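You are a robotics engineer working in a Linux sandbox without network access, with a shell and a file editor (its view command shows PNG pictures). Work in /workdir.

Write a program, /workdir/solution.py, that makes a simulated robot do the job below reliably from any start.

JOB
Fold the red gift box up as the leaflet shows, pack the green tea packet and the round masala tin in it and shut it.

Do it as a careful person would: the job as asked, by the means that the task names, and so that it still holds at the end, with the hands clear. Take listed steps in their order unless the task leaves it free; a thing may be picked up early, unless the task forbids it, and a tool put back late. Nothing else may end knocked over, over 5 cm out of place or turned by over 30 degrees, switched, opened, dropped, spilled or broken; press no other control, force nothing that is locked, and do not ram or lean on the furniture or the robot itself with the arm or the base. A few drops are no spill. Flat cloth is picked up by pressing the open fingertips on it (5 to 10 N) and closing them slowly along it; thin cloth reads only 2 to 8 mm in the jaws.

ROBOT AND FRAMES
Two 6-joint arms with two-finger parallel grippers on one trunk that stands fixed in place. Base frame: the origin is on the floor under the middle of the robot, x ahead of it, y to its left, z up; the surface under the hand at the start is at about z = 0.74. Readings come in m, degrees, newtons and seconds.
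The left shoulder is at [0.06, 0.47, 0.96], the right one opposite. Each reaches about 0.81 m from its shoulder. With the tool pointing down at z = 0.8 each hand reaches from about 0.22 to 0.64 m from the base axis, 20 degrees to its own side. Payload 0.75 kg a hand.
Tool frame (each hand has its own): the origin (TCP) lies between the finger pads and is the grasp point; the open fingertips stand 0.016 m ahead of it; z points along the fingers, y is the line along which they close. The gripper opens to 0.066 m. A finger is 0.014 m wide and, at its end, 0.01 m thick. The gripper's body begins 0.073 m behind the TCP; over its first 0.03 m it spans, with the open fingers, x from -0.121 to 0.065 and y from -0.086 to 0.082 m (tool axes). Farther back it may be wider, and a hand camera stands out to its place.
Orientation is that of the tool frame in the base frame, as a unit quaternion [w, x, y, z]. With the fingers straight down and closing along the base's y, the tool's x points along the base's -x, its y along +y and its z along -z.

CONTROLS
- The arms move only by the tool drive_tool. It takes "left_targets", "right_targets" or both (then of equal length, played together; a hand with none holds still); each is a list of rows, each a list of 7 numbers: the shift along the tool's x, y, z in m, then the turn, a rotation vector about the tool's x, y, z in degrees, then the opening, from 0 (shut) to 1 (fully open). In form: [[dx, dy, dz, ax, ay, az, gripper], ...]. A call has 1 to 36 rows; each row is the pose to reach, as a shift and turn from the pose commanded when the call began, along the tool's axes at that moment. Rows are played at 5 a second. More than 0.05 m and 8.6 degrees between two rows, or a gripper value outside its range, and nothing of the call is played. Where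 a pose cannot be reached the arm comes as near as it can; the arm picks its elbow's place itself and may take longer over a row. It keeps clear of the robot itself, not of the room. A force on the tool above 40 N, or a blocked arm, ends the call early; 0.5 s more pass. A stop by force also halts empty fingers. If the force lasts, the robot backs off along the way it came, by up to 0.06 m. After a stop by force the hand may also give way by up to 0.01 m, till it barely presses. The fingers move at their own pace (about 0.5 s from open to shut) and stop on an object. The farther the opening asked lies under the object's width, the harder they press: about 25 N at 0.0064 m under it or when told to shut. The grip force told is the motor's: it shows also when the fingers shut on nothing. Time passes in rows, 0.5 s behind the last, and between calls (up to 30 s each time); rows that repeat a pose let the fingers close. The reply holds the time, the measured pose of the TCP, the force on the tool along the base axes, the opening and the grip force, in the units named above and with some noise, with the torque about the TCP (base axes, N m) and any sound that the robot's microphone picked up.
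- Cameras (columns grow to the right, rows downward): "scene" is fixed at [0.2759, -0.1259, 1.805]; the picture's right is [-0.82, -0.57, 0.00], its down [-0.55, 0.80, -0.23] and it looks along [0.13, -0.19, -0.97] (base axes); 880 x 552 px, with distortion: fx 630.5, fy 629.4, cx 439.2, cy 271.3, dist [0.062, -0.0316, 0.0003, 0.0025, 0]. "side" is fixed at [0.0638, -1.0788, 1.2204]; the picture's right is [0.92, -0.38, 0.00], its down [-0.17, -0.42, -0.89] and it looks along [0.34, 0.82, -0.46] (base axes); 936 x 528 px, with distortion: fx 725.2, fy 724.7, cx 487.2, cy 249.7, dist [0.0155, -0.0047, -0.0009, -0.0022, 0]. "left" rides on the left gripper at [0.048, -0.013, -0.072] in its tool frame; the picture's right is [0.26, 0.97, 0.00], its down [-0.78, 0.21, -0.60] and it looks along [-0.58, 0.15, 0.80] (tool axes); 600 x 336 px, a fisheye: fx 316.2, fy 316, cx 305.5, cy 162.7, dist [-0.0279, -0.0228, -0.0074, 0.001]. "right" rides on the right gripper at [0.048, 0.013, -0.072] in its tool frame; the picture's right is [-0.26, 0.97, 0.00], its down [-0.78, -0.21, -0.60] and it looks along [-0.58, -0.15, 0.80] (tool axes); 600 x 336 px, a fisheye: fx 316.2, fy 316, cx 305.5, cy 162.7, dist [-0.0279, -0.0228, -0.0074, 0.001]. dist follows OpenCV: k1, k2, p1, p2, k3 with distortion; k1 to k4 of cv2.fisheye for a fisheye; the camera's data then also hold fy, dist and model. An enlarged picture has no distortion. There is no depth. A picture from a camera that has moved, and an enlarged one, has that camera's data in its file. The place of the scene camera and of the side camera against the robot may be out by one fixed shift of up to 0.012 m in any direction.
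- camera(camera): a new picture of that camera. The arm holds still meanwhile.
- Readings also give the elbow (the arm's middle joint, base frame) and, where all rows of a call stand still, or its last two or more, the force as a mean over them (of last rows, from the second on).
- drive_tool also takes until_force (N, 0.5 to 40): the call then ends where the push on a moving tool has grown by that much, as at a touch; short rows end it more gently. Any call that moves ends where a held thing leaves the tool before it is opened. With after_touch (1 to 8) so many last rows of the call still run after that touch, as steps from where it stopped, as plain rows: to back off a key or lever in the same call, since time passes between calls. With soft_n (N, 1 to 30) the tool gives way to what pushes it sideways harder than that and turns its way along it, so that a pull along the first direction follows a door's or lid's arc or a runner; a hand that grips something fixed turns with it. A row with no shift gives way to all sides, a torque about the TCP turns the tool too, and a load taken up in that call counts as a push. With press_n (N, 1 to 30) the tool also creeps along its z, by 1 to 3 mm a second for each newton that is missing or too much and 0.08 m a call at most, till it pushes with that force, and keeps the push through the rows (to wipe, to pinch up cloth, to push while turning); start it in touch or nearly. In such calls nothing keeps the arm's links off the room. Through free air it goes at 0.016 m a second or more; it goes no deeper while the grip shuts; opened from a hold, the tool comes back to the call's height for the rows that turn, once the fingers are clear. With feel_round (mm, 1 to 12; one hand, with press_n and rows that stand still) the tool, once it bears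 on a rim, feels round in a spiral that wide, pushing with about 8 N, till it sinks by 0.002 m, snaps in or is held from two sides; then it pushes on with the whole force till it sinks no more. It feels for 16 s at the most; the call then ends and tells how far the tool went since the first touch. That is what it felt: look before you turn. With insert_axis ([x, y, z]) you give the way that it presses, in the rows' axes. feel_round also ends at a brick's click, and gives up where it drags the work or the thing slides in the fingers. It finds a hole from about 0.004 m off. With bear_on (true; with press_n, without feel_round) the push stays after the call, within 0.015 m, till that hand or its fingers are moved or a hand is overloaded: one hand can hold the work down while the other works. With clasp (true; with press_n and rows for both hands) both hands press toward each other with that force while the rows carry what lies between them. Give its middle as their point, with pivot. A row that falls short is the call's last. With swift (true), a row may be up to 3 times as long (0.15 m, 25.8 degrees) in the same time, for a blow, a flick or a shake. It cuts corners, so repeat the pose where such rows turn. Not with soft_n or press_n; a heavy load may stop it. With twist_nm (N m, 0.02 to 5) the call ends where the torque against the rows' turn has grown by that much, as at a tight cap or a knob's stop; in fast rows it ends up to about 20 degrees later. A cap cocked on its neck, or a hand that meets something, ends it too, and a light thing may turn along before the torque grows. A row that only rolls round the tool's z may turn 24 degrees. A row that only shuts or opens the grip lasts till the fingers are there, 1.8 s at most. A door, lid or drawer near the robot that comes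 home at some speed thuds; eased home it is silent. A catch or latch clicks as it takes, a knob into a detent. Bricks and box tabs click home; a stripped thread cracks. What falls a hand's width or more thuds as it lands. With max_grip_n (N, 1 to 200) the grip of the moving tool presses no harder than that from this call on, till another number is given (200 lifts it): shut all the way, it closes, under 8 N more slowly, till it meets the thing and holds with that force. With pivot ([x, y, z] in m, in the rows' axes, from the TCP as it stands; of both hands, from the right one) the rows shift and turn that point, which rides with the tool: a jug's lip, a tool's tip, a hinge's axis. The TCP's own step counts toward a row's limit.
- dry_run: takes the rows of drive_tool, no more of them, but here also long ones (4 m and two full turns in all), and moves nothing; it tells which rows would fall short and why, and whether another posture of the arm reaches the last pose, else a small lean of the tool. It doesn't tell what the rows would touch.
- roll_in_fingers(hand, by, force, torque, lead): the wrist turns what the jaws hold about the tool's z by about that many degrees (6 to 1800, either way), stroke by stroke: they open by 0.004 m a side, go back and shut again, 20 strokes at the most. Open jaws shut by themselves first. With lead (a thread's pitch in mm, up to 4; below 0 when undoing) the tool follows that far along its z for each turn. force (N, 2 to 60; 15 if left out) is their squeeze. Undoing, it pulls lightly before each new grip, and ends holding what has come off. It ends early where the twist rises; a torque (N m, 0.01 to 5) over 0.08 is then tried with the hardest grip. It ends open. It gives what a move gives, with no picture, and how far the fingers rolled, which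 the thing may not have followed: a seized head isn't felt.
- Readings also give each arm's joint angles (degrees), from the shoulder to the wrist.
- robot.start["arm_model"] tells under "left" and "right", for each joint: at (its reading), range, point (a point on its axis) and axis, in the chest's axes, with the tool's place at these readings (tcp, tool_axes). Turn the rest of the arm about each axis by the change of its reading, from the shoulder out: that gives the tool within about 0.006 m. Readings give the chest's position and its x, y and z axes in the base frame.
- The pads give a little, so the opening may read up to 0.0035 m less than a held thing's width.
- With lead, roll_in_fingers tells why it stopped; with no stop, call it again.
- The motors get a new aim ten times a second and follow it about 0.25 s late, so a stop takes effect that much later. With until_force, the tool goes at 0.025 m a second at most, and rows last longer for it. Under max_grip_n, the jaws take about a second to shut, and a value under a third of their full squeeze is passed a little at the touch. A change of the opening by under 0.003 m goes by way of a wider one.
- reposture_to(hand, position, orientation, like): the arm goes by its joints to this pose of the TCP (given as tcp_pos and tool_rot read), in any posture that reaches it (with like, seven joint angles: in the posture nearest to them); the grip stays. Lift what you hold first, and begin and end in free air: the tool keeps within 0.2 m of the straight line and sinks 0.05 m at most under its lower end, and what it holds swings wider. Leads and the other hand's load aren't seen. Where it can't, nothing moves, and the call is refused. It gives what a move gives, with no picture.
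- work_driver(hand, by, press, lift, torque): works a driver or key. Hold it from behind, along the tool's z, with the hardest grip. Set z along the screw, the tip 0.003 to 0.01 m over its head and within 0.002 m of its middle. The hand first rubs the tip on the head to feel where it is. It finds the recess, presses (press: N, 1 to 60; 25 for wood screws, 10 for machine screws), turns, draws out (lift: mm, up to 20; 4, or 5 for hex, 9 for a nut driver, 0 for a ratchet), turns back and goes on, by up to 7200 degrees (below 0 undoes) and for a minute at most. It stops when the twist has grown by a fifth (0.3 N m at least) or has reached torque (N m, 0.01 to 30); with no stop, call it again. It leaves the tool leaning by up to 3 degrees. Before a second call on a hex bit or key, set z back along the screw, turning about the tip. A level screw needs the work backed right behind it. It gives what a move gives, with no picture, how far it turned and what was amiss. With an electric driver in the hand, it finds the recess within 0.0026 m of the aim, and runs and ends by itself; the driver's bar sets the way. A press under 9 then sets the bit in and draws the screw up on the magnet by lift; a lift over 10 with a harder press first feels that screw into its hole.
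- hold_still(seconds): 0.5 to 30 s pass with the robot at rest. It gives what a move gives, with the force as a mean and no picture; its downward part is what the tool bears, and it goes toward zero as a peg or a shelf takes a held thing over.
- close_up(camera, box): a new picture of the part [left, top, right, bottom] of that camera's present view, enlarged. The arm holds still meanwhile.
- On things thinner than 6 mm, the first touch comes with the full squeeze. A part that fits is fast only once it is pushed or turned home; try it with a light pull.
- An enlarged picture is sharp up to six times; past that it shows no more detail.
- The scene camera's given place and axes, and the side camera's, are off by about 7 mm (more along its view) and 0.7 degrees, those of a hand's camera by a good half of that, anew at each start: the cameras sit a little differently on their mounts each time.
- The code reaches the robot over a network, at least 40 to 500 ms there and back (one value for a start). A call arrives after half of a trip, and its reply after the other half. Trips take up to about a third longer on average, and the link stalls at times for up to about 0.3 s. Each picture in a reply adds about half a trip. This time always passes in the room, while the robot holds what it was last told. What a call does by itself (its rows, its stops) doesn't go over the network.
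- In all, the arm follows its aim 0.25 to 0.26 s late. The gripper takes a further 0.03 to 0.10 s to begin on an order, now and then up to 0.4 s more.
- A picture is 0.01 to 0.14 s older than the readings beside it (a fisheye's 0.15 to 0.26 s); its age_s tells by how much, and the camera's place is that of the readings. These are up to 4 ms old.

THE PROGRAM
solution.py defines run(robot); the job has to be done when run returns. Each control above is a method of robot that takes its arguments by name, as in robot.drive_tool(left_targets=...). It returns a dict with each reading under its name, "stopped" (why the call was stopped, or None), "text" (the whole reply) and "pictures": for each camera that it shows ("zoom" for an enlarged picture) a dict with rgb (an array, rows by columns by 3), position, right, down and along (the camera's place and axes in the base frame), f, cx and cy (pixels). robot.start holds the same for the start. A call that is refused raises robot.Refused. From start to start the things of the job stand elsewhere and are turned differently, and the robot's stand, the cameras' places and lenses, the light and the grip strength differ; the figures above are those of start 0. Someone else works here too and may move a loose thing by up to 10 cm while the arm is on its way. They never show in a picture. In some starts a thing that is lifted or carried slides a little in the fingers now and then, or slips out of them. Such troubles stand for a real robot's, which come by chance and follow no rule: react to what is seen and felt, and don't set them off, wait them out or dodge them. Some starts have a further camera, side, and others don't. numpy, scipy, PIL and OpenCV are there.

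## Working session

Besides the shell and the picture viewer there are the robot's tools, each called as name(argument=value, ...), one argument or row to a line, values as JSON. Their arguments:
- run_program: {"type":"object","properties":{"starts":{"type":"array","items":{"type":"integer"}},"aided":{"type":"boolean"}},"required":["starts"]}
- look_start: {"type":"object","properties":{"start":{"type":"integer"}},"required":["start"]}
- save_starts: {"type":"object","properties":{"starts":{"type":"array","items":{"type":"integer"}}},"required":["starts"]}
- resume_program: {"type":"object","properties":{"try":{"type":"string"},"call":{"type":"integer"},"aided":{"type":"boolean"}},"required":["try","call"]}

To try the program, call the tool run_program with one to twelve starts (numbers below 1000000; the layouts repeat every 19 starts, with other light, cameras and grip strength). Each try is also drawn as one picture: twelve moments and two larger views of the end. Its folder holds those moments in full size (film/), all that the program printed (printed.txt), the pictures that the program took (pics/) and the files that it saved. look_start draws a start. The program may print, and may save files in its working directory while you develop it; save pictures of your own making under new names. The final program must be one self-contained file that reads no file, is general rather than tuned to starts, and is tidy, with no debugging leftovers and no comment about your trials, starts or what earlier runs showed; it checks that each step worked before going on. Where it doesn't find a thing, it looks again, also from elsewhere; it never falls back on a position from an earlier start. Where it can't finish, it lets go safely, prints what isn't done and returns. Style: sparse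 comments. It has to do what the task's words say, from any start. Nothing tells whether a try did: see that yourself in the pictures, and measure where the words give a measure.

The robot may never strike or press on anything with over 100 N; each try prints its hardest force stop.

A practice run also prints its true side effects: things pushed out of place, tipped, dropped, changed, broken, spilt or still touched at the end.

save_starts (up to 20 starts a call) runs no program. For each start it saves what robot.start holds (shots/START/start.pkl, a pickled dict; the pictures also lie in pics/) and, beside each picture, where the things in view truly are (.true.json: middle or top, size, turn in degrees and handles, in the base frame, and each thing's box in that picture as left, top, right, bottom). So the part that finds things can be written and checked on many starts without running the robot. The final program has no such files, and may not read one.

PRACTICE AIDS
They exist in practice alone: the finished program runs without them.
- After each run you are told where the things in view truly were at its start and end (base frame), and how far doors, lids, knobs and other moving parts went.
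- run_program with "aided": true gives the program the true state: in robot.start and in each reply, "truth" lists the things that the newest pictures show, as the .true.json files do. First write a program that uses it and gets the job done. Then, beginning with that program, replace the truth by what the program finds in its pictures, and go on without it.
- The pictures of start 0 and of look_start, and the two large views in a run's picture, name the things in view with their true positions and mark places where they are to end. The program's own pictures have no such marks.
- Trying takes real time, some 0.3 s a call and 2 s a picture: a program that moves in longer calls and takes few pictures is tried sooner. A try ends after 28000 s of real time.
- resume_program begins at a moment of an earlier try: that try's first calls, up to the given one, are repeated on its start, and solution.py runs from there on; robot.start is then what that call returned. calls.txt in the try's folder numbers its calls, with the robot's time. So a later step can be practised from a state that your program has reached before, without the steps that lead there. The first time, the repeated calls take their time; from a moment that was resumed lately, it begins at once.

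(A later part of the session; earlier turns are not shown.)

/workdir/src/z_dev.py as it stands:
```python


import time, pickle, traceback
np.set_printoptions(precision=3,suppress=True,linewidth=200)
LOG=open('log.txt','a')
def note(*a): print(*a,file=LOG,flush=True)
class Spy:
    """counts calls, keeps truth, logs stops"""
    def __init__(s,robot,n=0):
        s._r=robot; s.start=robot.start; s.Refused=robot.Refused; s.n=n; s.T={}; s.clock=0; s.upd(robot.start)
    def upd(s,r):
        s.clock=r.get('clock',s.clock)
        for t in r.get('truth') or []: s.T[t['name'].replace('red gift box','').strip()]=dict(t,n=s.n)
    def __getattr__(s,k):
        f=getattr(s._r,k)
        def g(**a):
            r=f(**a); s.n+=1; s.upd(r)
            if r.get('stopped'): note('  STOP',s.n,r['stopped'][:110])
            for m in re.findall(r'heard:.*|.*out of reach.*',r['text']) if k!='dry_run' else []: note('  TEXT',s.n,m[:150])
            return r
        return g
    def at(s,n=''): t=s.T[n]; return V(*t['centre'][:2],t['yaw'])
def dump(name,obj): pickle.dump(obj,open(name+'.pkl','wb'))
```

```bash
cd /workdir; ls; wc -l src/*.py; cat mk.sh; cat e50.py; cat runs/065_start16/log.txt
```

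```text
an1.py
an2.py
an3.py
an4.py
e1.py
e10.py
e11.py
e12.py
e13.py
e14.py
e15.py
e16.py
e17.py
e18.py
e19.py
e2.py
e20.py
e21.py
e22.py
e23.py
e24.py
e25.py
e26.py
e27.py
e28.py
e29.py
e3.py
e30.py
e31.py
e32.py
e33.py
e34.py
e35.py
e36.py
e37.py
e38.py
e39.py
e4.py
e40.py
e41.py
e42.py
e43.py
e44.py
e5.py
e50.py
e6.py
e7.py
e8.py
e9.py
fits.pkl
kin.py
lg.sh
lib0.py
loc.py
log.txt
mk.sh
montage.py
pics
rect.py
runs
shots
solution.py
src
src_old_dev.py
start0
t1.py
t10.py
t11.py
t12.py
t2.py
t3.py
t4.py
t5.py
t6.py
t7.py
t8.py
t9.py
v
vis.py
  278 src/a_motion.py
  136 src/b_shapes.py
  256 src/c_vision.py
  292 src/d_paths.py
  218 src/e_room.py
   90 src/f_eyes.py
  121 src/g_worker.py
   23 src/z_dev.py
 1414 total
cat src/[a-y]_*.py src/z_dev.py $1 > solution.py
LEFT_VIEWS,RIGHT_VIEWS=9,18
def run(robot):
    robot=Spy(robot); w=Worker(robot); data=[]
    s0=w.eyes.sight
    def sight(cam,view,at):
        ok=s0(cam,view,at); data.append(dict(cam=cam,pic=view.picture,ok=ok,at=at,reply={k:v for k,v in w.body.reply.items() if k!='pictures'},q=None if cam=='scene' else w.arm[cam].q,way=None if cam=='scene' else w.arm[cam].way,eye=view.eye,R=view.R)); note(robot.n,robot.clock,cam,ok); return ok
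    w.eyes.sight=sight
    try: w.calibrate()
    except Exception: note(traceback.format_exc())
    dump('calib',dict(data=data,sight=w.eyes.sightings,T=robot.T,at=w.at))
    note('box',(w.at-robot.at())*(1000,1000,1),'board',(w.room.board-robot.at('grey work board'))*(1000,1000,1),[(k[:5],(v-robot.at(k))*(1000,1000,1)) for k,v in w.room.things.items()])
    for h in HANDS: note(h,np.degrees(w.arm[h].offset).round(1),w.eyes.fix[h]*V(1000,1000,1000,57,57,57))
    a=w.arm['right']; p0,R0=a.cmd
    def probe(pts):
        rows=[[*map(float,R0.T@(p-TIP*R[:,2]-p0+TIP*R0[:,2])),*map(float,np.degrees(log(R0.T@R))),1.0] for p,R in pts]
        try: return robot.dry_run(right_targets=rows)['text']
        except Exception as e: return str(e)
    if abs(robot.at()[0]-.384)<.002:
        R=aimed(-Z,Y)
        for x in (.27,.25,.23,.21,.19,.15):
            note(x,probe([(V(.3,-.15,.95),R),(V(x,-.15,.95),R)]+[(V(x,-.15,z),R) for z in np.arange(.87,.715,-.01)])[:400])
7 10.0 scene True
10 18.1 left True
13 22.6 left True
16 28.1 left True
19 33.8 left True
23 41.4 left True
26 45.1 left True
29 50.1 left True
34 63.8 left True
37 69.9 left True
42 82.1 right True
45 86.4 right True
48 92.5 right True
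51 98.3 right True
54 103.1 right True
59 114.3 right True
62 119.0 right True
65 124.8 right True
68 130.0 right True
71 137.1 right True
74 144.3 right True
79 157.8 right True
82 163.0 right True
85 169.1 right True
88 174.0 right True
92 181.5 right True
95 187.9 right True
101 203.4 right True
box [2.727 3.018 0.244] board [-1.017  3.926  0.   ] [('round', array([  1.683,   3.226, -31.   ])), ('green', array([0.883, 3.526, 0.1  ]))]
left [ 0.2  0.3 -0.1  1.7  1.1  2.2] [ -1.233  -3.115 -10.001   0.141  -0.342   0.061]
right [ 0.2  0.2 -0.7  1.  -0.4 -2.2] [-1.313  3.161 -2.118 -0.038  0.009 -0.061]
0.27 every row is in reach
0.25 right hand would fall short: row 16, 17, 18 (row 16: the arm would meet the robot's body; short by 0.012 m and 0.0 degrees; no clear posture reaches the last pose from here; it does with the tool turned by [0.0, 15.0, 0.0] degrees about the base axes)
0.23 right hand would fall short: row 11, 12, 13, 14, 15, 16, 17, 18 (row 11: the arm would meet the robot's body; short by 0.01 m and 0.0 degrees; no clear posture reaches the last pose from here; it does with the tool turned by [0.0, 30.0, 0.0] degrees about the base axes)
0.21 right hand would fall short: row 7, 8, 9, 10, 11, 12, 13, 14, 15, 16, 17, 18 (row 7: the arm would meet the robot's body; short by 0.008 m and 0.0 degrees; no clear posture reaches the last pose from here)
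0.19 right hand would fall short: row 7, 8, 9, 10, 11, 12, 13, 14, 15, 16, 17, 18 (row 7: the arm would meet the robot's body; short by 0.006 m and 0.0 degrees; no clear posture reaches the last pose from here)
0.15 right hand would fall short: row 7, 8, 9, 10, 11, 12, 13, 14, 15, 16, 17, 18 (row 7: the arm would meet the robot's body; short by 0.006 m and 0.0 degrees; no clear posture reaches the last pose from here)
```

```bash
cd /workdir; cat src/a_motion.py
```

```text
import heapq
import re

import cv2
import numpy as np
from scipy.optimize import least_squares
from scipy.spatial import ConvexHull, cKDTree
from scipy.spatial.transform import Rotation as Rot

X, Y, Z = np.eye(3)
DOWN = np.diag([-1.0, 1.0, -1.0])
HANDS = ("left", "right")
JOINTS = [0, 1, 3, 4, 5, 6]
BOARD_Z = 0.746
TIP = 0.016
OPEN = 0.066
CROOK = np.arctan2(0.0596, 0.3)
STIFF = np.array([50.0, 280.0, 240.0, 30.0, 40.0, 12.0])
PLAY = np.radians([0.3, 0.23, 0.3, 0.19, 0.15, 0.28])
LOADED_PLAY = np.radians([0, 0.055, 0.03, 0, 0, 0])
SAG = np.radians([0, 0.13, 0.13, 0.67, 0.33, 0])


class Trouble(Exception):
    pass


def unit(v):
    v = np.asarray(v, float)
    return v / np.linalg.norm(v)


def spin(axis, angle):
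    x, y, z = axis
    K = np.array([[0, -z, y], [z, 0, -x], [-y, x, 0]])
    return np.eye(3) + np.sin(angle) * K + (1 - np.cos(angle)) * K @ K


def rot(axis, degrees):
    return spin(unit(axis), np.radians(degrees))


def exp(v):
    n = np.linalg.norm(v)
    return spin(np.asarray(v) / n, n) if n > 1e-12 else np.eye(3)


def log(R):
    v = np.array([R[2, 1] - R[1, 2], R[0, 2] - R[2, 0], R[1, 0] - R[0, 1]]) / 2
    s, c = np.linalg.norm(v), (np.trace(R) - 1) / 2
    if c < -0.9:
        return Rot.from_matrix(R).as_rotvec()
    return v * (np.arctan2(s, c) / s) if s > 1e-12 else v


def frame(z, y):
    z = unit(z)
    y = unit(np.asarray(y, float) - z * (np.asarray(y, float) @ z))
    return np.c_[np.cross(y, z), y, z]


def about(axis, angle):
    c, s = np.cos(angle), np.sin(angle)
    i, j = (axis + 1) % 3, (axis + 2) % 3
    R = np.zeros(np.shape(angle) + (3, 3))
    R[..., axis, axis], R[..., i, i], R[..., j, j], R[..., j, i], R[..., i, j] = 1, c, c, s, -s
    return R


def wrap(angle):
    return (angle + np.pi) % (2 * np.pi) - np.pi


class Arm:
    """Kinematics of one arm. Poses are those of the point between the fingertips."""

    def __init__(self, start, hand):
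        m = start["arm_model"][hand]
        self.hand = hand
        P = np.array(m["point"])[JOINTS] @ np.array(start["chest axes"]) + start["chest position"]
        self.shoulder = P[1]
        self.upper, self.fore = np.linalg.norm(P[2] - P[1]), np.linalg.norm(P[4] - P[2])
        self.reach = np.linalg.norm(np.array(m["tcp"]) - m["point"][5]) + TIP
        self.sign = np.where([1, 0, 0, 1, 0, 1], np.sign(m["axis"][0][2]), 1)
        self.limits = np.radians(m["range"])[JOINTS] + np.radians([1.0, -1.0])
        self.offset = np.zeros(6)
        self.bias = np.zeros(6)
        self.read(start)
        self.sync()
        self.grip = self.width

    def links(self, q):
        """The tool's place and turn, and each joint's place and axis, for any number of postures."""
        R, p, P, A = np.eye(3), self.shoulder + 0 * q[..., :3], [], []
        bones = (0 * Z, self.upper * (np.sin(CROOK) * X + np.cos(CROOK) * Z), self.fore * Z, 0 * Z, 0 * Z, self.reach * Z)
        for i, (axis, bone) in enumerate(zip((2, 1, 1, 2, 1, 2), bones)):
            R = R @ about(axis, q[..., i])
            P.append(p)
            A.append(R[..., axis])
            p = p + R @ bone
        return p, R, np.stack(P, -2), np.stack(A, -2)

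    def fk(self, q):
        return self.links(q)[:2]

    def ik(self, p, R, flip=False):
        """Joint angles for any number of poses, and how far each lies inside the arm's range (radians)."""
        w = p - self.reach * R[..., 2] - self.shoulder
        r, a, b = np.hypot(w[..., 0], w[..., 1]), self.upper, self.fore
        c = (r * r + w[..., 2] ** 2 - a * a - b * b) / (2 * a * b)
        bend = np.arccos(np.clip(c, -1, 1))
        yaw = np.arctan2(w[..., 1], w[..., 0])
        lift = np.arctan2(r, w[..., 2]) - np.arctan2(b * np.sin(bend), a + b * np.cos(bend))
        M = about(1, -lift - bend) @ about(2, -yaw) @ R
        s = np.where(flip, -1, 1)
        q = np.stack([yaw, lift - CROOK, bend + CROOK, np.arctan2(s * M[..., 1, 2], s * M[..., 0, 2]),
                      s * np.arccos(np.clip(M[..., 2, 2], -1, 1)), np.arctan2(s * M[..., 2, 1], -s * M[..., 2, 0])], -1)
        room = np.minimum(q - self.limits[:, 0], self.limits[:, 1] - q).min(-1)
        return q, np.minimum(room, (0.97 - c) * 2)

    def nearest(self, p, R, q):
        both, room = self.ik(np.array([p, p]), np.array([R, R]), np.array([False, True]))
        k = np.abs(both - q).sum(1).argmin()
        return both[k], room[k]

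    def read(self, reply):
        h = self.hand
        w, x, y, z = reply[h + "_tool_rot"]
        R = Rot.from_quat([x, y, z, w]).as_matrix()
        self.told = (np.array(reply[h + "_tcp_pos"]) + TIP * R[:, 2], R)
        q = np.radians(reply[h + "_joint angles"])[JOINTS] * self.sign
        fine = self.nearest(*self.told, q)[0]
        self.q = fine if np.abs(fine - q).max() < 0.02 else q
        self.width = reply[h + "_grip_width"]
        self.squeeze = reply[h + "_grip_force"]
        self.force = np.array(reply[h + "_ft_force"])

    def sync(self, cmd=None):
        self.cmd = cmd or self.told
        self.aim = self.q + self.offset
        self.way = np.zeros(6)
        self.push = np.zeros(3)

    def pose(self):
        return self.fk(self.q + self.offset)

    def goal(self):
        return self.fk(self.aim)

    def plan(self, points, step, turn):
        """Joint rows along straight lines through (place, orientation, opening, push) points."""
        (p0, R0), g0, f0, q, rows = self.goal(), self.grip, self.push, self.aim, []
        for point in points:
            p, R, g, f = (*point, None, None, None)[:4]
            f = f0 if f is None else np.asarray(f, float)
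            p = p0 if p is None else np.asarray(p, float)
            R = R0 if R is None else R
            g = g0 if g is None else g
            r = log(R0.T @ R)
            n = int(np.ceil(max(np.linalg.norm(p - p0) / step, np.degrees(np.linalg.norm(r)) / turn, 1) - 1e-3))
            for t in np.arange(1, n + 1) / n:
                last, (q, room) = q, self.nearest(p0 + (p - p0) * t, R0 @ exp(r * t), q)
                if room < -0.01 or np.abs(q - last).max() > 1:
                    raise Trouble("the %s hand can't reach %s" % (self.hand, np.round(p0 + (p - p0) * t, 3)))
                rows.append((q, g0 + (g - g0) * t, f0 + (f - f0) * t))
            p0, R0, g0, f0 = p, R, g, f
        return rows

    def lead(self, q):
        """The command that brings the joints to q against their friction."""
        self.way = np.clip(self.way + (q - self.aim) / np.radians(0.04), -1, 1)
        self.aim = q
        p, R, P, axes = self.links(q)
        give = np.cross(axes, p - P) @ self.push / STIFF
        masses = (((P[1] + P[2]) / 2, 2), (P[2] + 0.55 * (P[4] - P[2]), 4), (P[4] + R @ [-0.012, 0, 0.075], 6))
        load = sum(-9.81 * np.cross(axes, c - P)[:, 2] * (np.arange(6) < n) for c, n in masses)
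        return self.fk(q - self.offset + self.bias + (PLAY + LOADED_PLAY * np.abs(load)) * self.way - SAG * load + give)


class Body:
    def __init__(self, robot):
        self.robot = robot
        self.arm = {h: Arm(robot.start, h) for h in HANDS}
        self.reply = robot.start

    def move(self, step=0.035, turn=6.5, limit=None, **points):
        return self.play({h: self.arm[h].plan(p, step, turn) for h, p in points.items()}, limit)

    def commands(self, rows):
        """The poses to command for joint rows of one hand or both, in steps that the robot takes."""
        last = {h: (*self.arm[h].cmd, self.arm[h].grip) for h in rows}
        for i in range(max(map(len, rows.values()))):
            new, n = {}, 1
            for h in rows:
                arm = self.arm[h]
                q, grip, arm.push = rows[h][min(i, len(rows[h]) - 1)]
                # The jaws make a change of under 3 mm by way of a wider opening.
                if abs(grip - arm.grip) > 0.0031:
                    arm.grip = grip if grip > 0.0031 else 0.0
                p, R = arm.lead(q)
                turn = log(last[h][1].T @ R)
                new[h] = p, turn
                n = max(n, np.linalg.norm(p - last[h][0]) / 0.045, np.degrees(np.linalg.norm(turn)) / 8.2)
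            n = int(np.ceil(n))
            for t in np.arange(1, n + 1) / n:
                row = {h: (last[h][0] + (p - last[h][0]) * t, last[h][1] @ exp(turn * t), self.arm[h].grip) for h, (p, turn) in new.items()}
                yield row
            last = row

    def send(self, todo, limit):
        """Plays as many commands as fit in one call, and tells how many."""
        args, base = {h + "_targets": [] for h in todo[0]}, {h: self.arm[h].cmd for h in todo[0]}
        for n, row in enumerate(todo[:36], 1):
            for h, (p, R, grip) in row.items():
                p0, R0 = base[h]
                self.arm[h].cmd = p, R
                shift = R0.T @ (p - TIP * R[:, 2] - p0 + TIP * R0[:, 2])
                args[h + "_targets"].append([*map(float, shift), *map(float, np.degrees(log(R0.T @ R))), float(np.clip(grip / OPEN, 0, 1))])
            if max(np.linalg.norm(targets[-1][3:6]) for targets in args.values()) > 100:
                break
        self.take(self.robot.drive_tool(**args, **({"max_grip_n": limit} if limit else {})))
        return n

    def play(self, rows, limit=None):
        todo = list(self.commands(rows))
        self.heard, self.slipped = "", False
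        while todo:
            others = {h: (*arm.cmd, arm.grip) for h, arm in self.arm.items() if h not in rows}
            n, stop = self.send(todo, limit), self.reply["stopped"]
            self.heard += "".join(re.findall(r"heard:.*", self.reply["text"]))
            short = [h for h in rows if h + " hand out of reach" in self.reply["text"]]
            if stop:
                for arm in self.arm.values():
                    arm.cmd = arm.told
                if others:
                    self.send([others], None)
            if stop and "left the tool" in stop:
                n, self.slipped = int(re.search(r"row (\d+)", stop).group(1)), True
                todo = todo[min(n, len(todo) - 1):]
                continue
            if stop or short:
                for h in rows:
                    self.arm[h].sync()
                raise Trouble("a hand was stopped" if stop else "a hand fell short of its aim")
            todo = todo[n:]

    def repose(self, hand, q):
        arm = self.arm[hand]
        p, R = arm.fk(q - arm.offset)
        x, y, z, w = Rot.from_matrix(R).as_quat()
        like = np.insert(np.degrees((q - arm.offset) * arm.sign), 2, 0)
        self.take(self.robot.reposture_to(hand=hand, position=(p - TIP * R[:, 2]).tolist(), orientation=[w, x, y, z], like=like.tolist()))
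        arm.sync((p, R))
        arm.aim = q

    def take(self, reply):
        self.reply = reply
        for arm in self.arm.values():
            arm.read(reply)

    def settle(self, *hands, tol=0.0008, tries=3):
        """Work the last millimetres off; only for hands that are in free air."""
        for _ in range(tries):
            rows = {}
            for h in hands:
                arm = self.arm[h]
                (p, R), (a, A) = arm.pose(), arm.goal()
                if np.linalg.norm(p - a) < tol and np.linalg.norm(log(R @ A.T)) < tol / 0.15:
                    continue
                e = arm.aim - arm.q - arm.offset
                big = np.abs(e) > np.radians(0.03)
                onward = big & (e * arm.way > 0) & (np.abs(arm.way) > 0.9)
                arm.bias = np.clip(arm.bias + np.where(onward, e, 0), -0.03, 0.03)
                arm.way = np.where(big, np.sign(e), arm.way)
                rows[h] = [(arm.aim, arm.grip, arm.push)]
            if not rows:
                break
            self.play(rows)
```

```bash
cd /workdir; cat src/b_shapes.py src/c_vision.py
```

```text
def V(*values):
    return np.array(values, float)


def sind(degrees):
    return np.sin(np.radians(degrees))


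def cosd(degrees):
    return np.cos(np.radians(degrees))


def aimed(z, x):
    z = unit(z)
    return frame(z, np.cross(z, x))


def both_halves(half):
    return half + [(-x, y) for x, y in reversed(half) if x]


def blank():
    """Panels of the blank in mm, x to the right and y toward the lid: parent, a point of the crease, way out, outline."""
    ear = [(83.3, 58), (132, 58), (135.2, 62), (135.2, 96), (111, 110.5), (83.3, 112)]
    wing = [(77.7, 116), (86, 117), (95, 121.5), (102, 127), (116.7, 143.5), (127.5, 162), (127.5, 200.5), (77.7, 219.5)]
    panels = {
        "base": (None, (0, 0), (0, 0), both_halves([(86, -56), (86, 56)])),
        "front": ("base", (0, -56), (0, -1), both_halves([(0, -103.5), (5, -105), (8.7, -108.5), (10, -113.5), (83.3, -113.5), (83.3, -56)])),
        "back": ("base", (0, 56), (0, 1), both_halves([(83.3, 56), (83.3, 114)])),
        "lid": ("back", (0, 114), (0, 1), both_halves([(77.7, 114), (77.7, 223)])),
        "tuck": ("lid", (0, 223), (0, 1), both_halves([(73.5, 223), (73.5, 255), (72, 263), (67.5, 270), (60, 274.3), (52, 275.5)])),
    }
    for s in (1, -1):
        for name, parent, at, outline in (
            ("front ear", "front", 83.3, [(x, -y) for x, y in ear]),
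            ("back ear", "back", 83.3, ear),
            ("wing", "lid", 77.7, wing),
            ("outer", "base", 86, [(86, -56), (143.9, -56), (143.9, 56), (86, 56)]),
            ("rim", ("outer", s), 143.9, [(143.9, -53.5), (148.7, -53.5), (148.7, 53.5), (143.9, 53.5)]),
            ("inner", ("rim", s), 148.7, [(148.7, -53.3), (205.3, -50.5), (205.3, 50.5), (148.7, 53.3)]),
        ):
            panels[name, s] = (parent, (s * at, 0), (s, 0), [(s * x, y) for x, y in outline])
    return panels


PANELS = blank()


def unfold(angles):
    """For each panel the turn and shift that take it from the flat blank to its place."""
    placed = {}
    for name, (parent, at, out, _) in PANELS.items():
        R, t = placed.get(parent, (np.eye(3), np.zeros(3)))
        S = rot(np.cross(V(*out, 0), Z), angles[name]) if angles.get(name) else np.eye(3)
        placed[name] = R @ S, t + R @ (V(*at, 1) - S @ V(*at, 1))
    return placed


def lineage(name):
    return [name] + lineage(PANELS[name][0]) if name else []


def rim_points(outline, gap):
    """Points along an outline, each with its outward normal."""
    outline = np.array(outline, float)
    sense, rows = np.sign(cv2.contourArea(outline.astype(np.float32), True)), []
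    for a, b in zip(outline, np.roll(outline, -1, 0)):
        n = round(np.linalg.norm(b - a) / gap)
        rows += [(*(a + (b - a) * (k + 0.5) / n), *(sense * unit([b[1] - a[1], a[0] - b[0]]))) for k in range(n)]
    return np.array(rows)


def strew(outline, gap):
    outline = np.array(outline, np.float32)
    low, high = outline.min(0), outline.max(0)
    grid = [(x, y) for x in np.arange(low[0], high[0], gap) for y in np.arange(low[1], high[1], gap)]
    inside = [g for g in grid if cv2.pointPolygonTest(outline, g, True) > gap / 2]
    return np.insert(np.array([*outline, *rim_points(outline, gap)[:, :2], *inside]), 2, 1, 1)


def label_map():
    labels = np.full((820, 860), -1, np.int16)
    for k, panel in enumerate(PANELS.values()):
        cv2.fillPoly(labels, [np.round((np.array(panel[3]) + (215, 125)) * 2).astype(np.int32)], k)
    return labels


NAMES = list(PANELS)
DOTS = [strew(panel[3], 22) for panel in PANELS.values()]
EDGES = np.vstack([np.insert(rim_points(panel[3], 5), 4, k, 1) for k, panel in enumerate(PANELS.values())])
LABELS = label_map()
THINGS = {"round masala tin": [(28 * cosd(a), 28 * sind(a)) for a in range(0, 360, 15)],
          "green tea packet": both_halves([(42.5, -26), (42.5, 26)])}
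TIN, TEA = THINGS


def dots(angles):
    return np.vstack([points @ R.T + t for points, (R, t) in zip(DOTS, unfold(angles).values())])


def place(at):
    """Origin and turn for any number of (x, y, yaw) on the board."""
    at = np.asarray(at, float)
    return np.insert(at[..., :2], 2, BOARD_Z, -1), about(2, np.radians(at[..., 2]))


def to_world(at, mm):
    origin, B = place(at)
    return origin[..., None, :] + np.atleast_2d(mm) @ np.swapaxes(B, -1, -2) / 1000


def to_local(at, points):
    origin, B = place(at)
    return (points - origin[..., None, :]) @ B * 1000


def gripper(opening, load=False):
    """The gripper as blocks in mm (low corner, high corner), from the point between the fingertips."""
    h = opening / 2
    return V([(-7, h, -32), (7, h + 10, 0)], [(-7, -h - 10, -32), (7, -h, 0)],
             [(-19, h, -89), (15, h + 23, -32)], [(-19, -h - 23, -89), (15, -h, -32)],
             [(-22, -86, -119), (22, 86, -89)], [(22, -25, -110), (65, 25, -80)],
             [(-121, -25, -135), (-22, 25, -89)], [(-45, -40, -240), (40, 40, -119)],
             *[[(-60, -h, -25), (60, h, 15)]] * load)


def gap_to(blocks, points):
    points = points[..., None, :]
    d = np.maximum(blocks[:, 0] - points, points - blocks[:, 1])
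    return (np.linalg.norm(np.maximum(d, 0), axis=-1) + np.minimum(d.max(-1), 0)).min(-1)


def corners(blocks):
    return np.array([[b[i, 0], b[j, 1], b[k, 2]] for b in blocks for i in (0, 1) for j in (0, 1) for k in (0, 1)])


def balance(rgb):
    """The colour that grey things have in this camera."""
    rgb = cv2.GaussianBlur(rgb.astype(np.float32), (0, 0), 1).reshape(-1, 3) + 3
    neutral = (np.abs(np.log(rgb / rgb[:, 1:2])).max(1) < 0.25) & (rgb[:, 1] > np.percentile(rgb[:, 1], 55))
    return np.median(rgb[neutral], 0) if neutral.sum() > 500 else np.full(3, 160.0)


def given_pose(picture):
    return np.array(picture["position"], float), Rot.from_matrix(np.c_[picture["right"], picture["down"], picture["along"]]).as_matrix()


class View:
    """A picture, where it was taken from, and by how many mm and degrees that may be out."""

    def __init__(self, picture, eye, R, grey, slack):
        self.picture, self.eye, self.R, self.slack = picture, eye, R, slack
        self.rgb = (cv2.GaussianBlur(picture["rgb"].astype(np.float32), (0, 0), 0.7) + 3) / grey.astype(np.float32)
        r, g, b = np.moveaxis(self.rgb, 2, 0)
        red = (r > 1.55 * g) & (r * b > 1.45 * g * g) & (r > 0.24)
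        clear = (r * b < 1.25 * g * g) & (g > 0.27)
        self.layers = np.dstack([r - g, red, clear]).astype(np.float32)
        self.free = np.ones(r.shape, np.float32)

    def pixels(self, points):
        c = self.picture
        x, y, z = np.moveaxis((points - self.eye) @ self.R, -1, 0)
        d = c.get("dist")
        if c.get("model") == "fisheye":
            r = np.hypot(x, y) + 1e-12
            t = np.minimum(np.arctan2(r, z), 1.25)
            k = t * (1 + t ** 2 * (d[0] + t ** 2 * (d[1] + t ** 2 * (d[2] + t ** 2 * d[3])))) / r * np.where(t < 1.25, 1, 3)
            a, b = x * k, y * k
        else:
            a, b = x / np.maximum(z, 0.01), y / np.maximum(z, 0.01)
            if d is not None:
                r = np.minimum(a * a + b * b, 1.2)
                k = 1 + r * (d[0] + r * (d[1] + r * d[4]))
                a, b = a * k + 2 * d[2] * a * b + d[3] * (r + 2 * a * a), b * k + d[2] * (r + 2 * b * b) + 2 * d[3] * a * b
        return np.stack([c["cx"] + c["f"] * a, c["cy"] + c.get("fy", c["f"]) * b], -1).astype(np.float32)

    def sample(self, image, points):
        uv = self.pixels(points).reshape(-1, 2)
        rows = np.resize(uv, (len(uv) // 1000 + 1, 1000, 2))
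        values = cv2.remap(image, rows, None, cv2.INTER_LINEAR).reshape(-1, *image.shape[2:])
        return values[:len(uv)].reshape(points.shape[:-1] + image.shape[2:])

    def hide(self, points):
        cv2.fillConvexPoly(self.free, cv2.convexHull(np.round(self.pixels(points)).astype(np.int32)), 0)

    def done_hiding(self):
        self.layers[..., 1:] *= self.free[..., None]


def contour(angles, eye):
    """The edges that a camera at eye sees, in the box's frame: outlines, and cut edges in front of red."""
    placed = unfold(angles).values()
    R, t = np.array([p[0] for p in placed]), np.array([p[1] for p in placed])
    owner = EDGES[:, 4].astype(int)
    P = np.einsum("nij,nj->ni", R[owner], np.insert(EDGES[:, :2], 2, 1, 1)) + t[owner]
    out, normal = np.einsum("nij,nj->ni", R[owner][..., :2], EDGES[:, 2:4]), R[owner][..., 2]
    far = np.linalg.norm(P - eye, axis=1)
    ray = (P - eye) / far[:, None]
    across = np.cross(np.cross(normal, out), ray)
    sine = np.linalg.norm(across, axis=1) + 1e-9
    across /= sine[:, None]
    eyes = np.einsum("kji,kj->ki", R, eye - t)[:, None]

    def first_hit(points):
        d = (points - eye) @ R
        s = (1 - eyes[..., 2]) / np.where(d[..., 2] == 0, 1e-9, d[..., 2])
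        u, v = (np.clip((eyes[..., i] + s * d[..., i] + mid) * 2 + 0.5, 0, top).astype(int) for i, mid, top in ((0, 215, 859), (1, 125, 819)))
        return np.where((LABELS[v, u] == np.arange(len(R))[:, None]) & (s > 0), s, np.inf).min(0)

    hit = {s: np.isfinite(first_hit(P + s * across)) for s in (-4, -1.2, 1.2, 4)}
    facing = (out * ray).sum(1) < 0
    own = np.sign((across * out).sum(1))
    side = (hit[-4] & ~hit[1.2] & ~hit[4]).astype(int) - (hit[4] & ~hit[-1.2] & ~hit[-4])
    half = np.abs((normal * across).sum(1))
    folded = np.isin(LABELS[tuple((((EDGES[:, :2] + 0.9 * EDGES[:, 2:4] + (215, 125)) * 2 + 0.5).astype(int)).T[::-1])], range(len(R)))
    cut = facing & ~folded
    dip = hit[-4] & hit[4] & cut & (half > 0.55) & (P[:, 2] > 12)
    keep = ((side * own > 0) | (side != 0) & (half > 0.9) | dip) & (first_hit(P) > 1 - 4 / far) & (sine > 0.3)
    across = across * np.where(dip, 1, side)[:, None]
    P = P + across * np.where(dip, 0, np.where(cut, -half, half))[:, None]
    return P[keep], across[keep], dip[keep], owner[keep], far[keep]


def responses(view, points, across, dip, far, reach):
    """How much the picture looks like each edge at offsets across it; also the offsets in mm, and which edges are in sight."""
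    pixel = far / view.picture["f"]
    per_mm = 2 / np.median(pixel)
    pad, n = int(6 + 2.2 * per_mm), int(reach * per_mm) + 1
    offsets = pixel[:, None] * np.arange(-n - pad, n + pad + 1) / 2
    layers = view.sample(view.layers, points[:, None] + across[:, None] * offsets[..., None] / 1000)

    def at(layer, shift):
        return layers[:, pad + shift:pad + shift + 2 * n + 1, layer]

    step = (at(0, -2) - at(0, 2)) / (np.abs(at(0, -5)) + 0.08) * at(1, -5) * at(2, pad)
    w = int(3 + per_mm)
    low = np.minimum(at(0, -w), at(0, w))
    ridge = (low - at(0, 0)) / (np.abs(low) + 0.08) * at(1, -w) * at(1, w)
    sight = np.minimum((at(1, -pad) + at(2, -pad))[:, n], (at(1, pad) + at(2, pad))[:, n]) > 0.5
    return np.where(dip[:, None], 1.4 * ridge, step), offsets[:, pad:-pad], sight


class Fit:
    """The box's place and hinge angles as they fit some views. Each view gets a small shift and turn of its own."""

    def __init__(self, views, at, angles):
        self.views, self.at, self.angles = views, np.array(at, float), dict(angles)
        self.drift = np.zeros((len(views), 6))

    def edges(self, k, angles=None, without=()):
        view, (origin, B) = self.views[k], place(self.at)
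        origin, B = origin + B @ self.drift[k, :3] / 1000, B @ exp(np.radians(self.drift[k, 3:]))
        edges = contour(angles or self.angles, (view.eye - origin) @ B * 1000)
        keep = ~np.isin(edges[3], [i for i, name in enumerate(NAMES) if set(lineage(name)) & set(without)])
        P, across, dip, owner, far = (e[keep] for e in edges)
        return P, across, owner, (origin + P @ B.T / 1000, across @ B.T, dip, far)

    def score(self, angles=None, reach=1.5):
        """Per panel, how many of its edge points are found and how many are in sight."""
        found, seen = np.zeros((2, len(NAMES)))
        for k, view in enumerate(self.views):
            _, _, owner, edges = self.edges(k, angles)
            if len(owner):
                strength, offsets, sight = responses(view, *edges, reach)
                hit = (strength * np.exp(-0.25 * (offsets / reach) ** 2)).max(1) > 0.22
                found += np.bincount(owner, hit, len(NAMES))
                seen += np.bincount(owner, hit | sight, len(NAMES))
        return found, seen

    def search(self, span, turn, step, without=()):
        """Tries places on a grid round the present one."""
        line = np.arange(-span, span + 0.1, step) / 1000
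        shifts = np.stack(np.meshgrid(line, line, 0), -1).reshape(-1, 1, 3)
        start, best = self.at, -np.inf
        for yaw in np.arange(-turn, turn + 0.1, step / 2.5):
            self.at, total = start + (0, 0, yaw), -np.linalg.norm(shifts[:, 0], axis=1) * 20 - abs(yaw) * 0.02
            for k, view in enumerate(self.views):
                points, across, dip, _ = self.edges(k, without=without)[3]
                points, gap = points[~dip][::2] + shifts, across[~dip][::2] * 0.0009 * step
                inner, outer = view.sample(view.layers, points - gap), view.sample(view.layers, points + gap + gap * 1.5 / step)
                total += (inner[..., 1] * outer[..., 2] - 0.5 * inner[..., 2] - 0.5 * outer[..., 1]).sum(1)
            if total.max() > best:
                best, found = total.max(), self.at + shifts[total.argmax(), 0]
        self.at = found

    def choose(self, options):
        """Takes the best of several sets of angles."""
        scores = [self.score({**self.angles, **option}, 2.2) for option in options]
        self.angles.update(options[np.argmax([1.6 * found.sum() - 0.6 * seen.sum() for found, seen in scores])])

    def refine(self, loose, reaches=(7, 5, 3.5, 2.5, 2), without=(), pinned=False):
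        """Moves the model onto the nearest edges. loose tells by how many degrees each hinge may be out."""
        hinges, n = list(loose), 3 + len(loose)
        spread = np.r_[[1e-3 if pinned else 20] * 3, list(loose.values()), np.concatenate([np.repeat(v.slack, 3) for v in self.views])]
        moved = np.r_[np.zeros(n), self.drift.ravel()]
        for reach in reaches:
            J, error, weight = [np.zeros((0, len(spread)))], [[]], [[]]
            placed = unfold(self.angles)
            for k, view in enumerate(self.views):
                P, across, owner, edges = self.edges(k, without=without)
                if not len(P):
                    continue
                strength, offsets, _ = responses(view, *edges, reach)
                best = (strength * np.exp(-0.5 * (offsets / reach) ** 2))[:, 1:-1].argmax(1) + 1
                a, b, c = (strength[np.arange(len(P)), best + i] for i in (-1, 0, 1))
                pixel = 2 * (offsets[:, 1] - offsets[:, 0])
                error.append(offsets[np.arange(len(P)), best] + np.clip((c - a) / np.maximum(4 * b - 2 * a - 2 * c, 1e-3), -1, 1) * pixel / 2)
                weight.append((b > 0.22) / (0.8 + pixel ** 2 + 0.15 * reach ** 2))
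                rows, moment = np.zeros((len(P), len(spread))), np.radians(np.cross(P, across))
                rows[:, :3] = np.c_[across[:, :2], moment[:, 2]]
                rows[:, n + 6 * k:n + 6 * k + 6] = np.c_[across, moment]
                for j, name in enumerate(hinges):
                    (R, t), (_, at, out, _) = placed[name], PANELS[name]
                    rides = np.array([name in lineage(other) for other in NAMES])[owner]
                    rows[:, 3 + j] = rides * np.radians(np.cross(P - R @ V(*at, 1) - t, across) @ R @ np.cross(V(*out, 0), Z))
                J.append(rows)
            J, error, weight = np.vstack(J), np.concatenate(error), np.concatenate(weight)
            d = np.zeros(len(spread))
            for width in np.linspace(reach, max(reach / 4, 0.7), 7):
                w = weight / (1 + ((error - J @ d) / width) ** 2) ** 2
                self.doubt = np.linalg.inv(J.T @ (J * w[:, None]) + np.diag(spread ** -2.0))
                d = self.doubt @ (J.T @ (w * error) - moved / spread ** 2)
            moved += d
            self.at = self.at + np.r_[(place(self.at)[1] @ V(*d[:2], 0))[:2] / 1000, d[2]]
            self.angles.update({name: self.angles.get(name, 0) + d[3 + j] for j, name in enumerate(hinges)})
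            self.drift = moved[n:].reshape(-1, 6).copy()


def top_view(view, image, low, high, z, step):
    x, y = np.meshgrid(np.arange(low[0], high[0], step), np.arange(low[1], high[1], step))
    points = np.dstack([x, y, np.full(x.shape, z)])
    return view.sample(image, points), points


def red_middle(view):
    """The middle of the largest red patch on the table."""
    red, points = top_view(view, view.layers[..., 1].copy(), (0, -0.9), (0.9, 0.9), BOARD_Z, 0.004)
    count, labels, stats, _ = cv2.connectedComponentsWithStats(cv2.morphologyEx((red > 0.5).astype(np.uint8), cv2.MORPH_CLOSE, np.ones((3, 3))))
    if count < 2:
        raise Trouble("no red card is in sight")
    return points[labels == 1 + stats[1:, cv2.CC_STAT_AREA].argmax()].mean(0)


def find_board(view, near):
    """The work board's middle and yaw; its y points away from the robot."""
    r, g, b = np.moveaxis(view.rgb, 2, 0)
    wood = (r > 1.25 * b) & (r > 1.15 * g) & (view.layers[..., 1] < 0.5)
    grey = (r < 1.2 * b) & (b < 1.25 * r) & (g > 0.3)
    kinds = np.dstack([wood, grey | (view.layers[..., 1] > 0.5)]).astype(np.float32) * view.free[..., None]
    rim = rim_points(both_halves([(420, -210), (420, 210)]), 30)
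    best = V(*near[:2], -90)
    for span, turn, step in ((240, 90, 24), (30, 6, 8), (9, 1.5, 3)):
        line = np.arange(-span, span + 1, step) / 1000
        grid = best + np.stack(np.meshgrid(line, line, np.arange(-turn, turn, step / 6)), -1).reshape(-1, 3)
        inner, outer = (view.sample(kinds, to_world(grid, np.insert(rim[:, :2] + s * (2 + 0.7 * step) * rim[:, 2:], 2, 0, 1))) for s in (-1, 1))
        best = grid[(inner[..., 1] * outer[..., 0] - inner[..., 0]).sum(1).argmax()]
    return best if place(best)[1][:2, 1] @ best[:2] > 0 else best + (0, 0, 180)


def find_thing(view, name, near, span):
    """Where the tin or the packet lies within span mm of near, and how well it shows (0 to 1)."""
    r, g, b = np.moveaxis(np.log(view.rgb), 2, 0)
    if name == TEA:
        colour = np.clip((np.minimum(g - r, g - b + 0.03) - 0.02) / 0.07, 0, 1)
    else:
        colour = np.clip((g - b - 0.1) / 0.2, 0, 1) * np.clip((0.9 * (g - b) - (r - g) + 0.08) / 0.12, 0, 1)
    layers = np.dstack([colour * (g > -2.2), g]).astype(np.float32)
    outline, best, turn = np.array(THINGS[name], float), V(*near[:2], 0), 90
    for step in (6, 2, 0.7):
        line = np.arange(-span, span + 0.1, step) / 1000
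        shifts = np.stack(np.meshgrid(line, line, 0), -1).reshape(-1, 1, 3)
        start, top = best, -np.inf
        for yaw in np.arange(-turn, turn + 0.1, 1.5 * step) if name == TEA else [0]:
            at = start + (0, 0, yaw)
            eye = to_local(at, view.eye)[0]
            foot = eye[:2] + (outline - eye[:2]) * (eye[2] - 17) / eye[2]
            rim = rim_points(cv2.convexHull(np.vstack([outline, foot]).astype(np.float32))[:, 0], 7)

            def ring(gap):
                return view.sample(layers, to_world(at, np.insert(rim[:, :2] + gap * rim[:, 2:], 2, 17, 1)) + shifts)

            inner, outer = ring(-1.2 - step / 3), ring(1.5 + step / 2)
            score = (inner[..., 0] - outer[..., 0]).mean(1)
            if name == TIN:
                lighter = np.median(ring(-12)[..., 1], 1) - np.median(ring(9)[..., 1], 1)
                score = np.maximum(score, 0) * np.clip(0.4 + 3 * lighter, 0, 1)
            if score.max() > top:
                top, best = score.max(), at + shifts[score.argmax(), 0]
        span, turn = 1.5 * step, 1.5 * step
    return best, top
```

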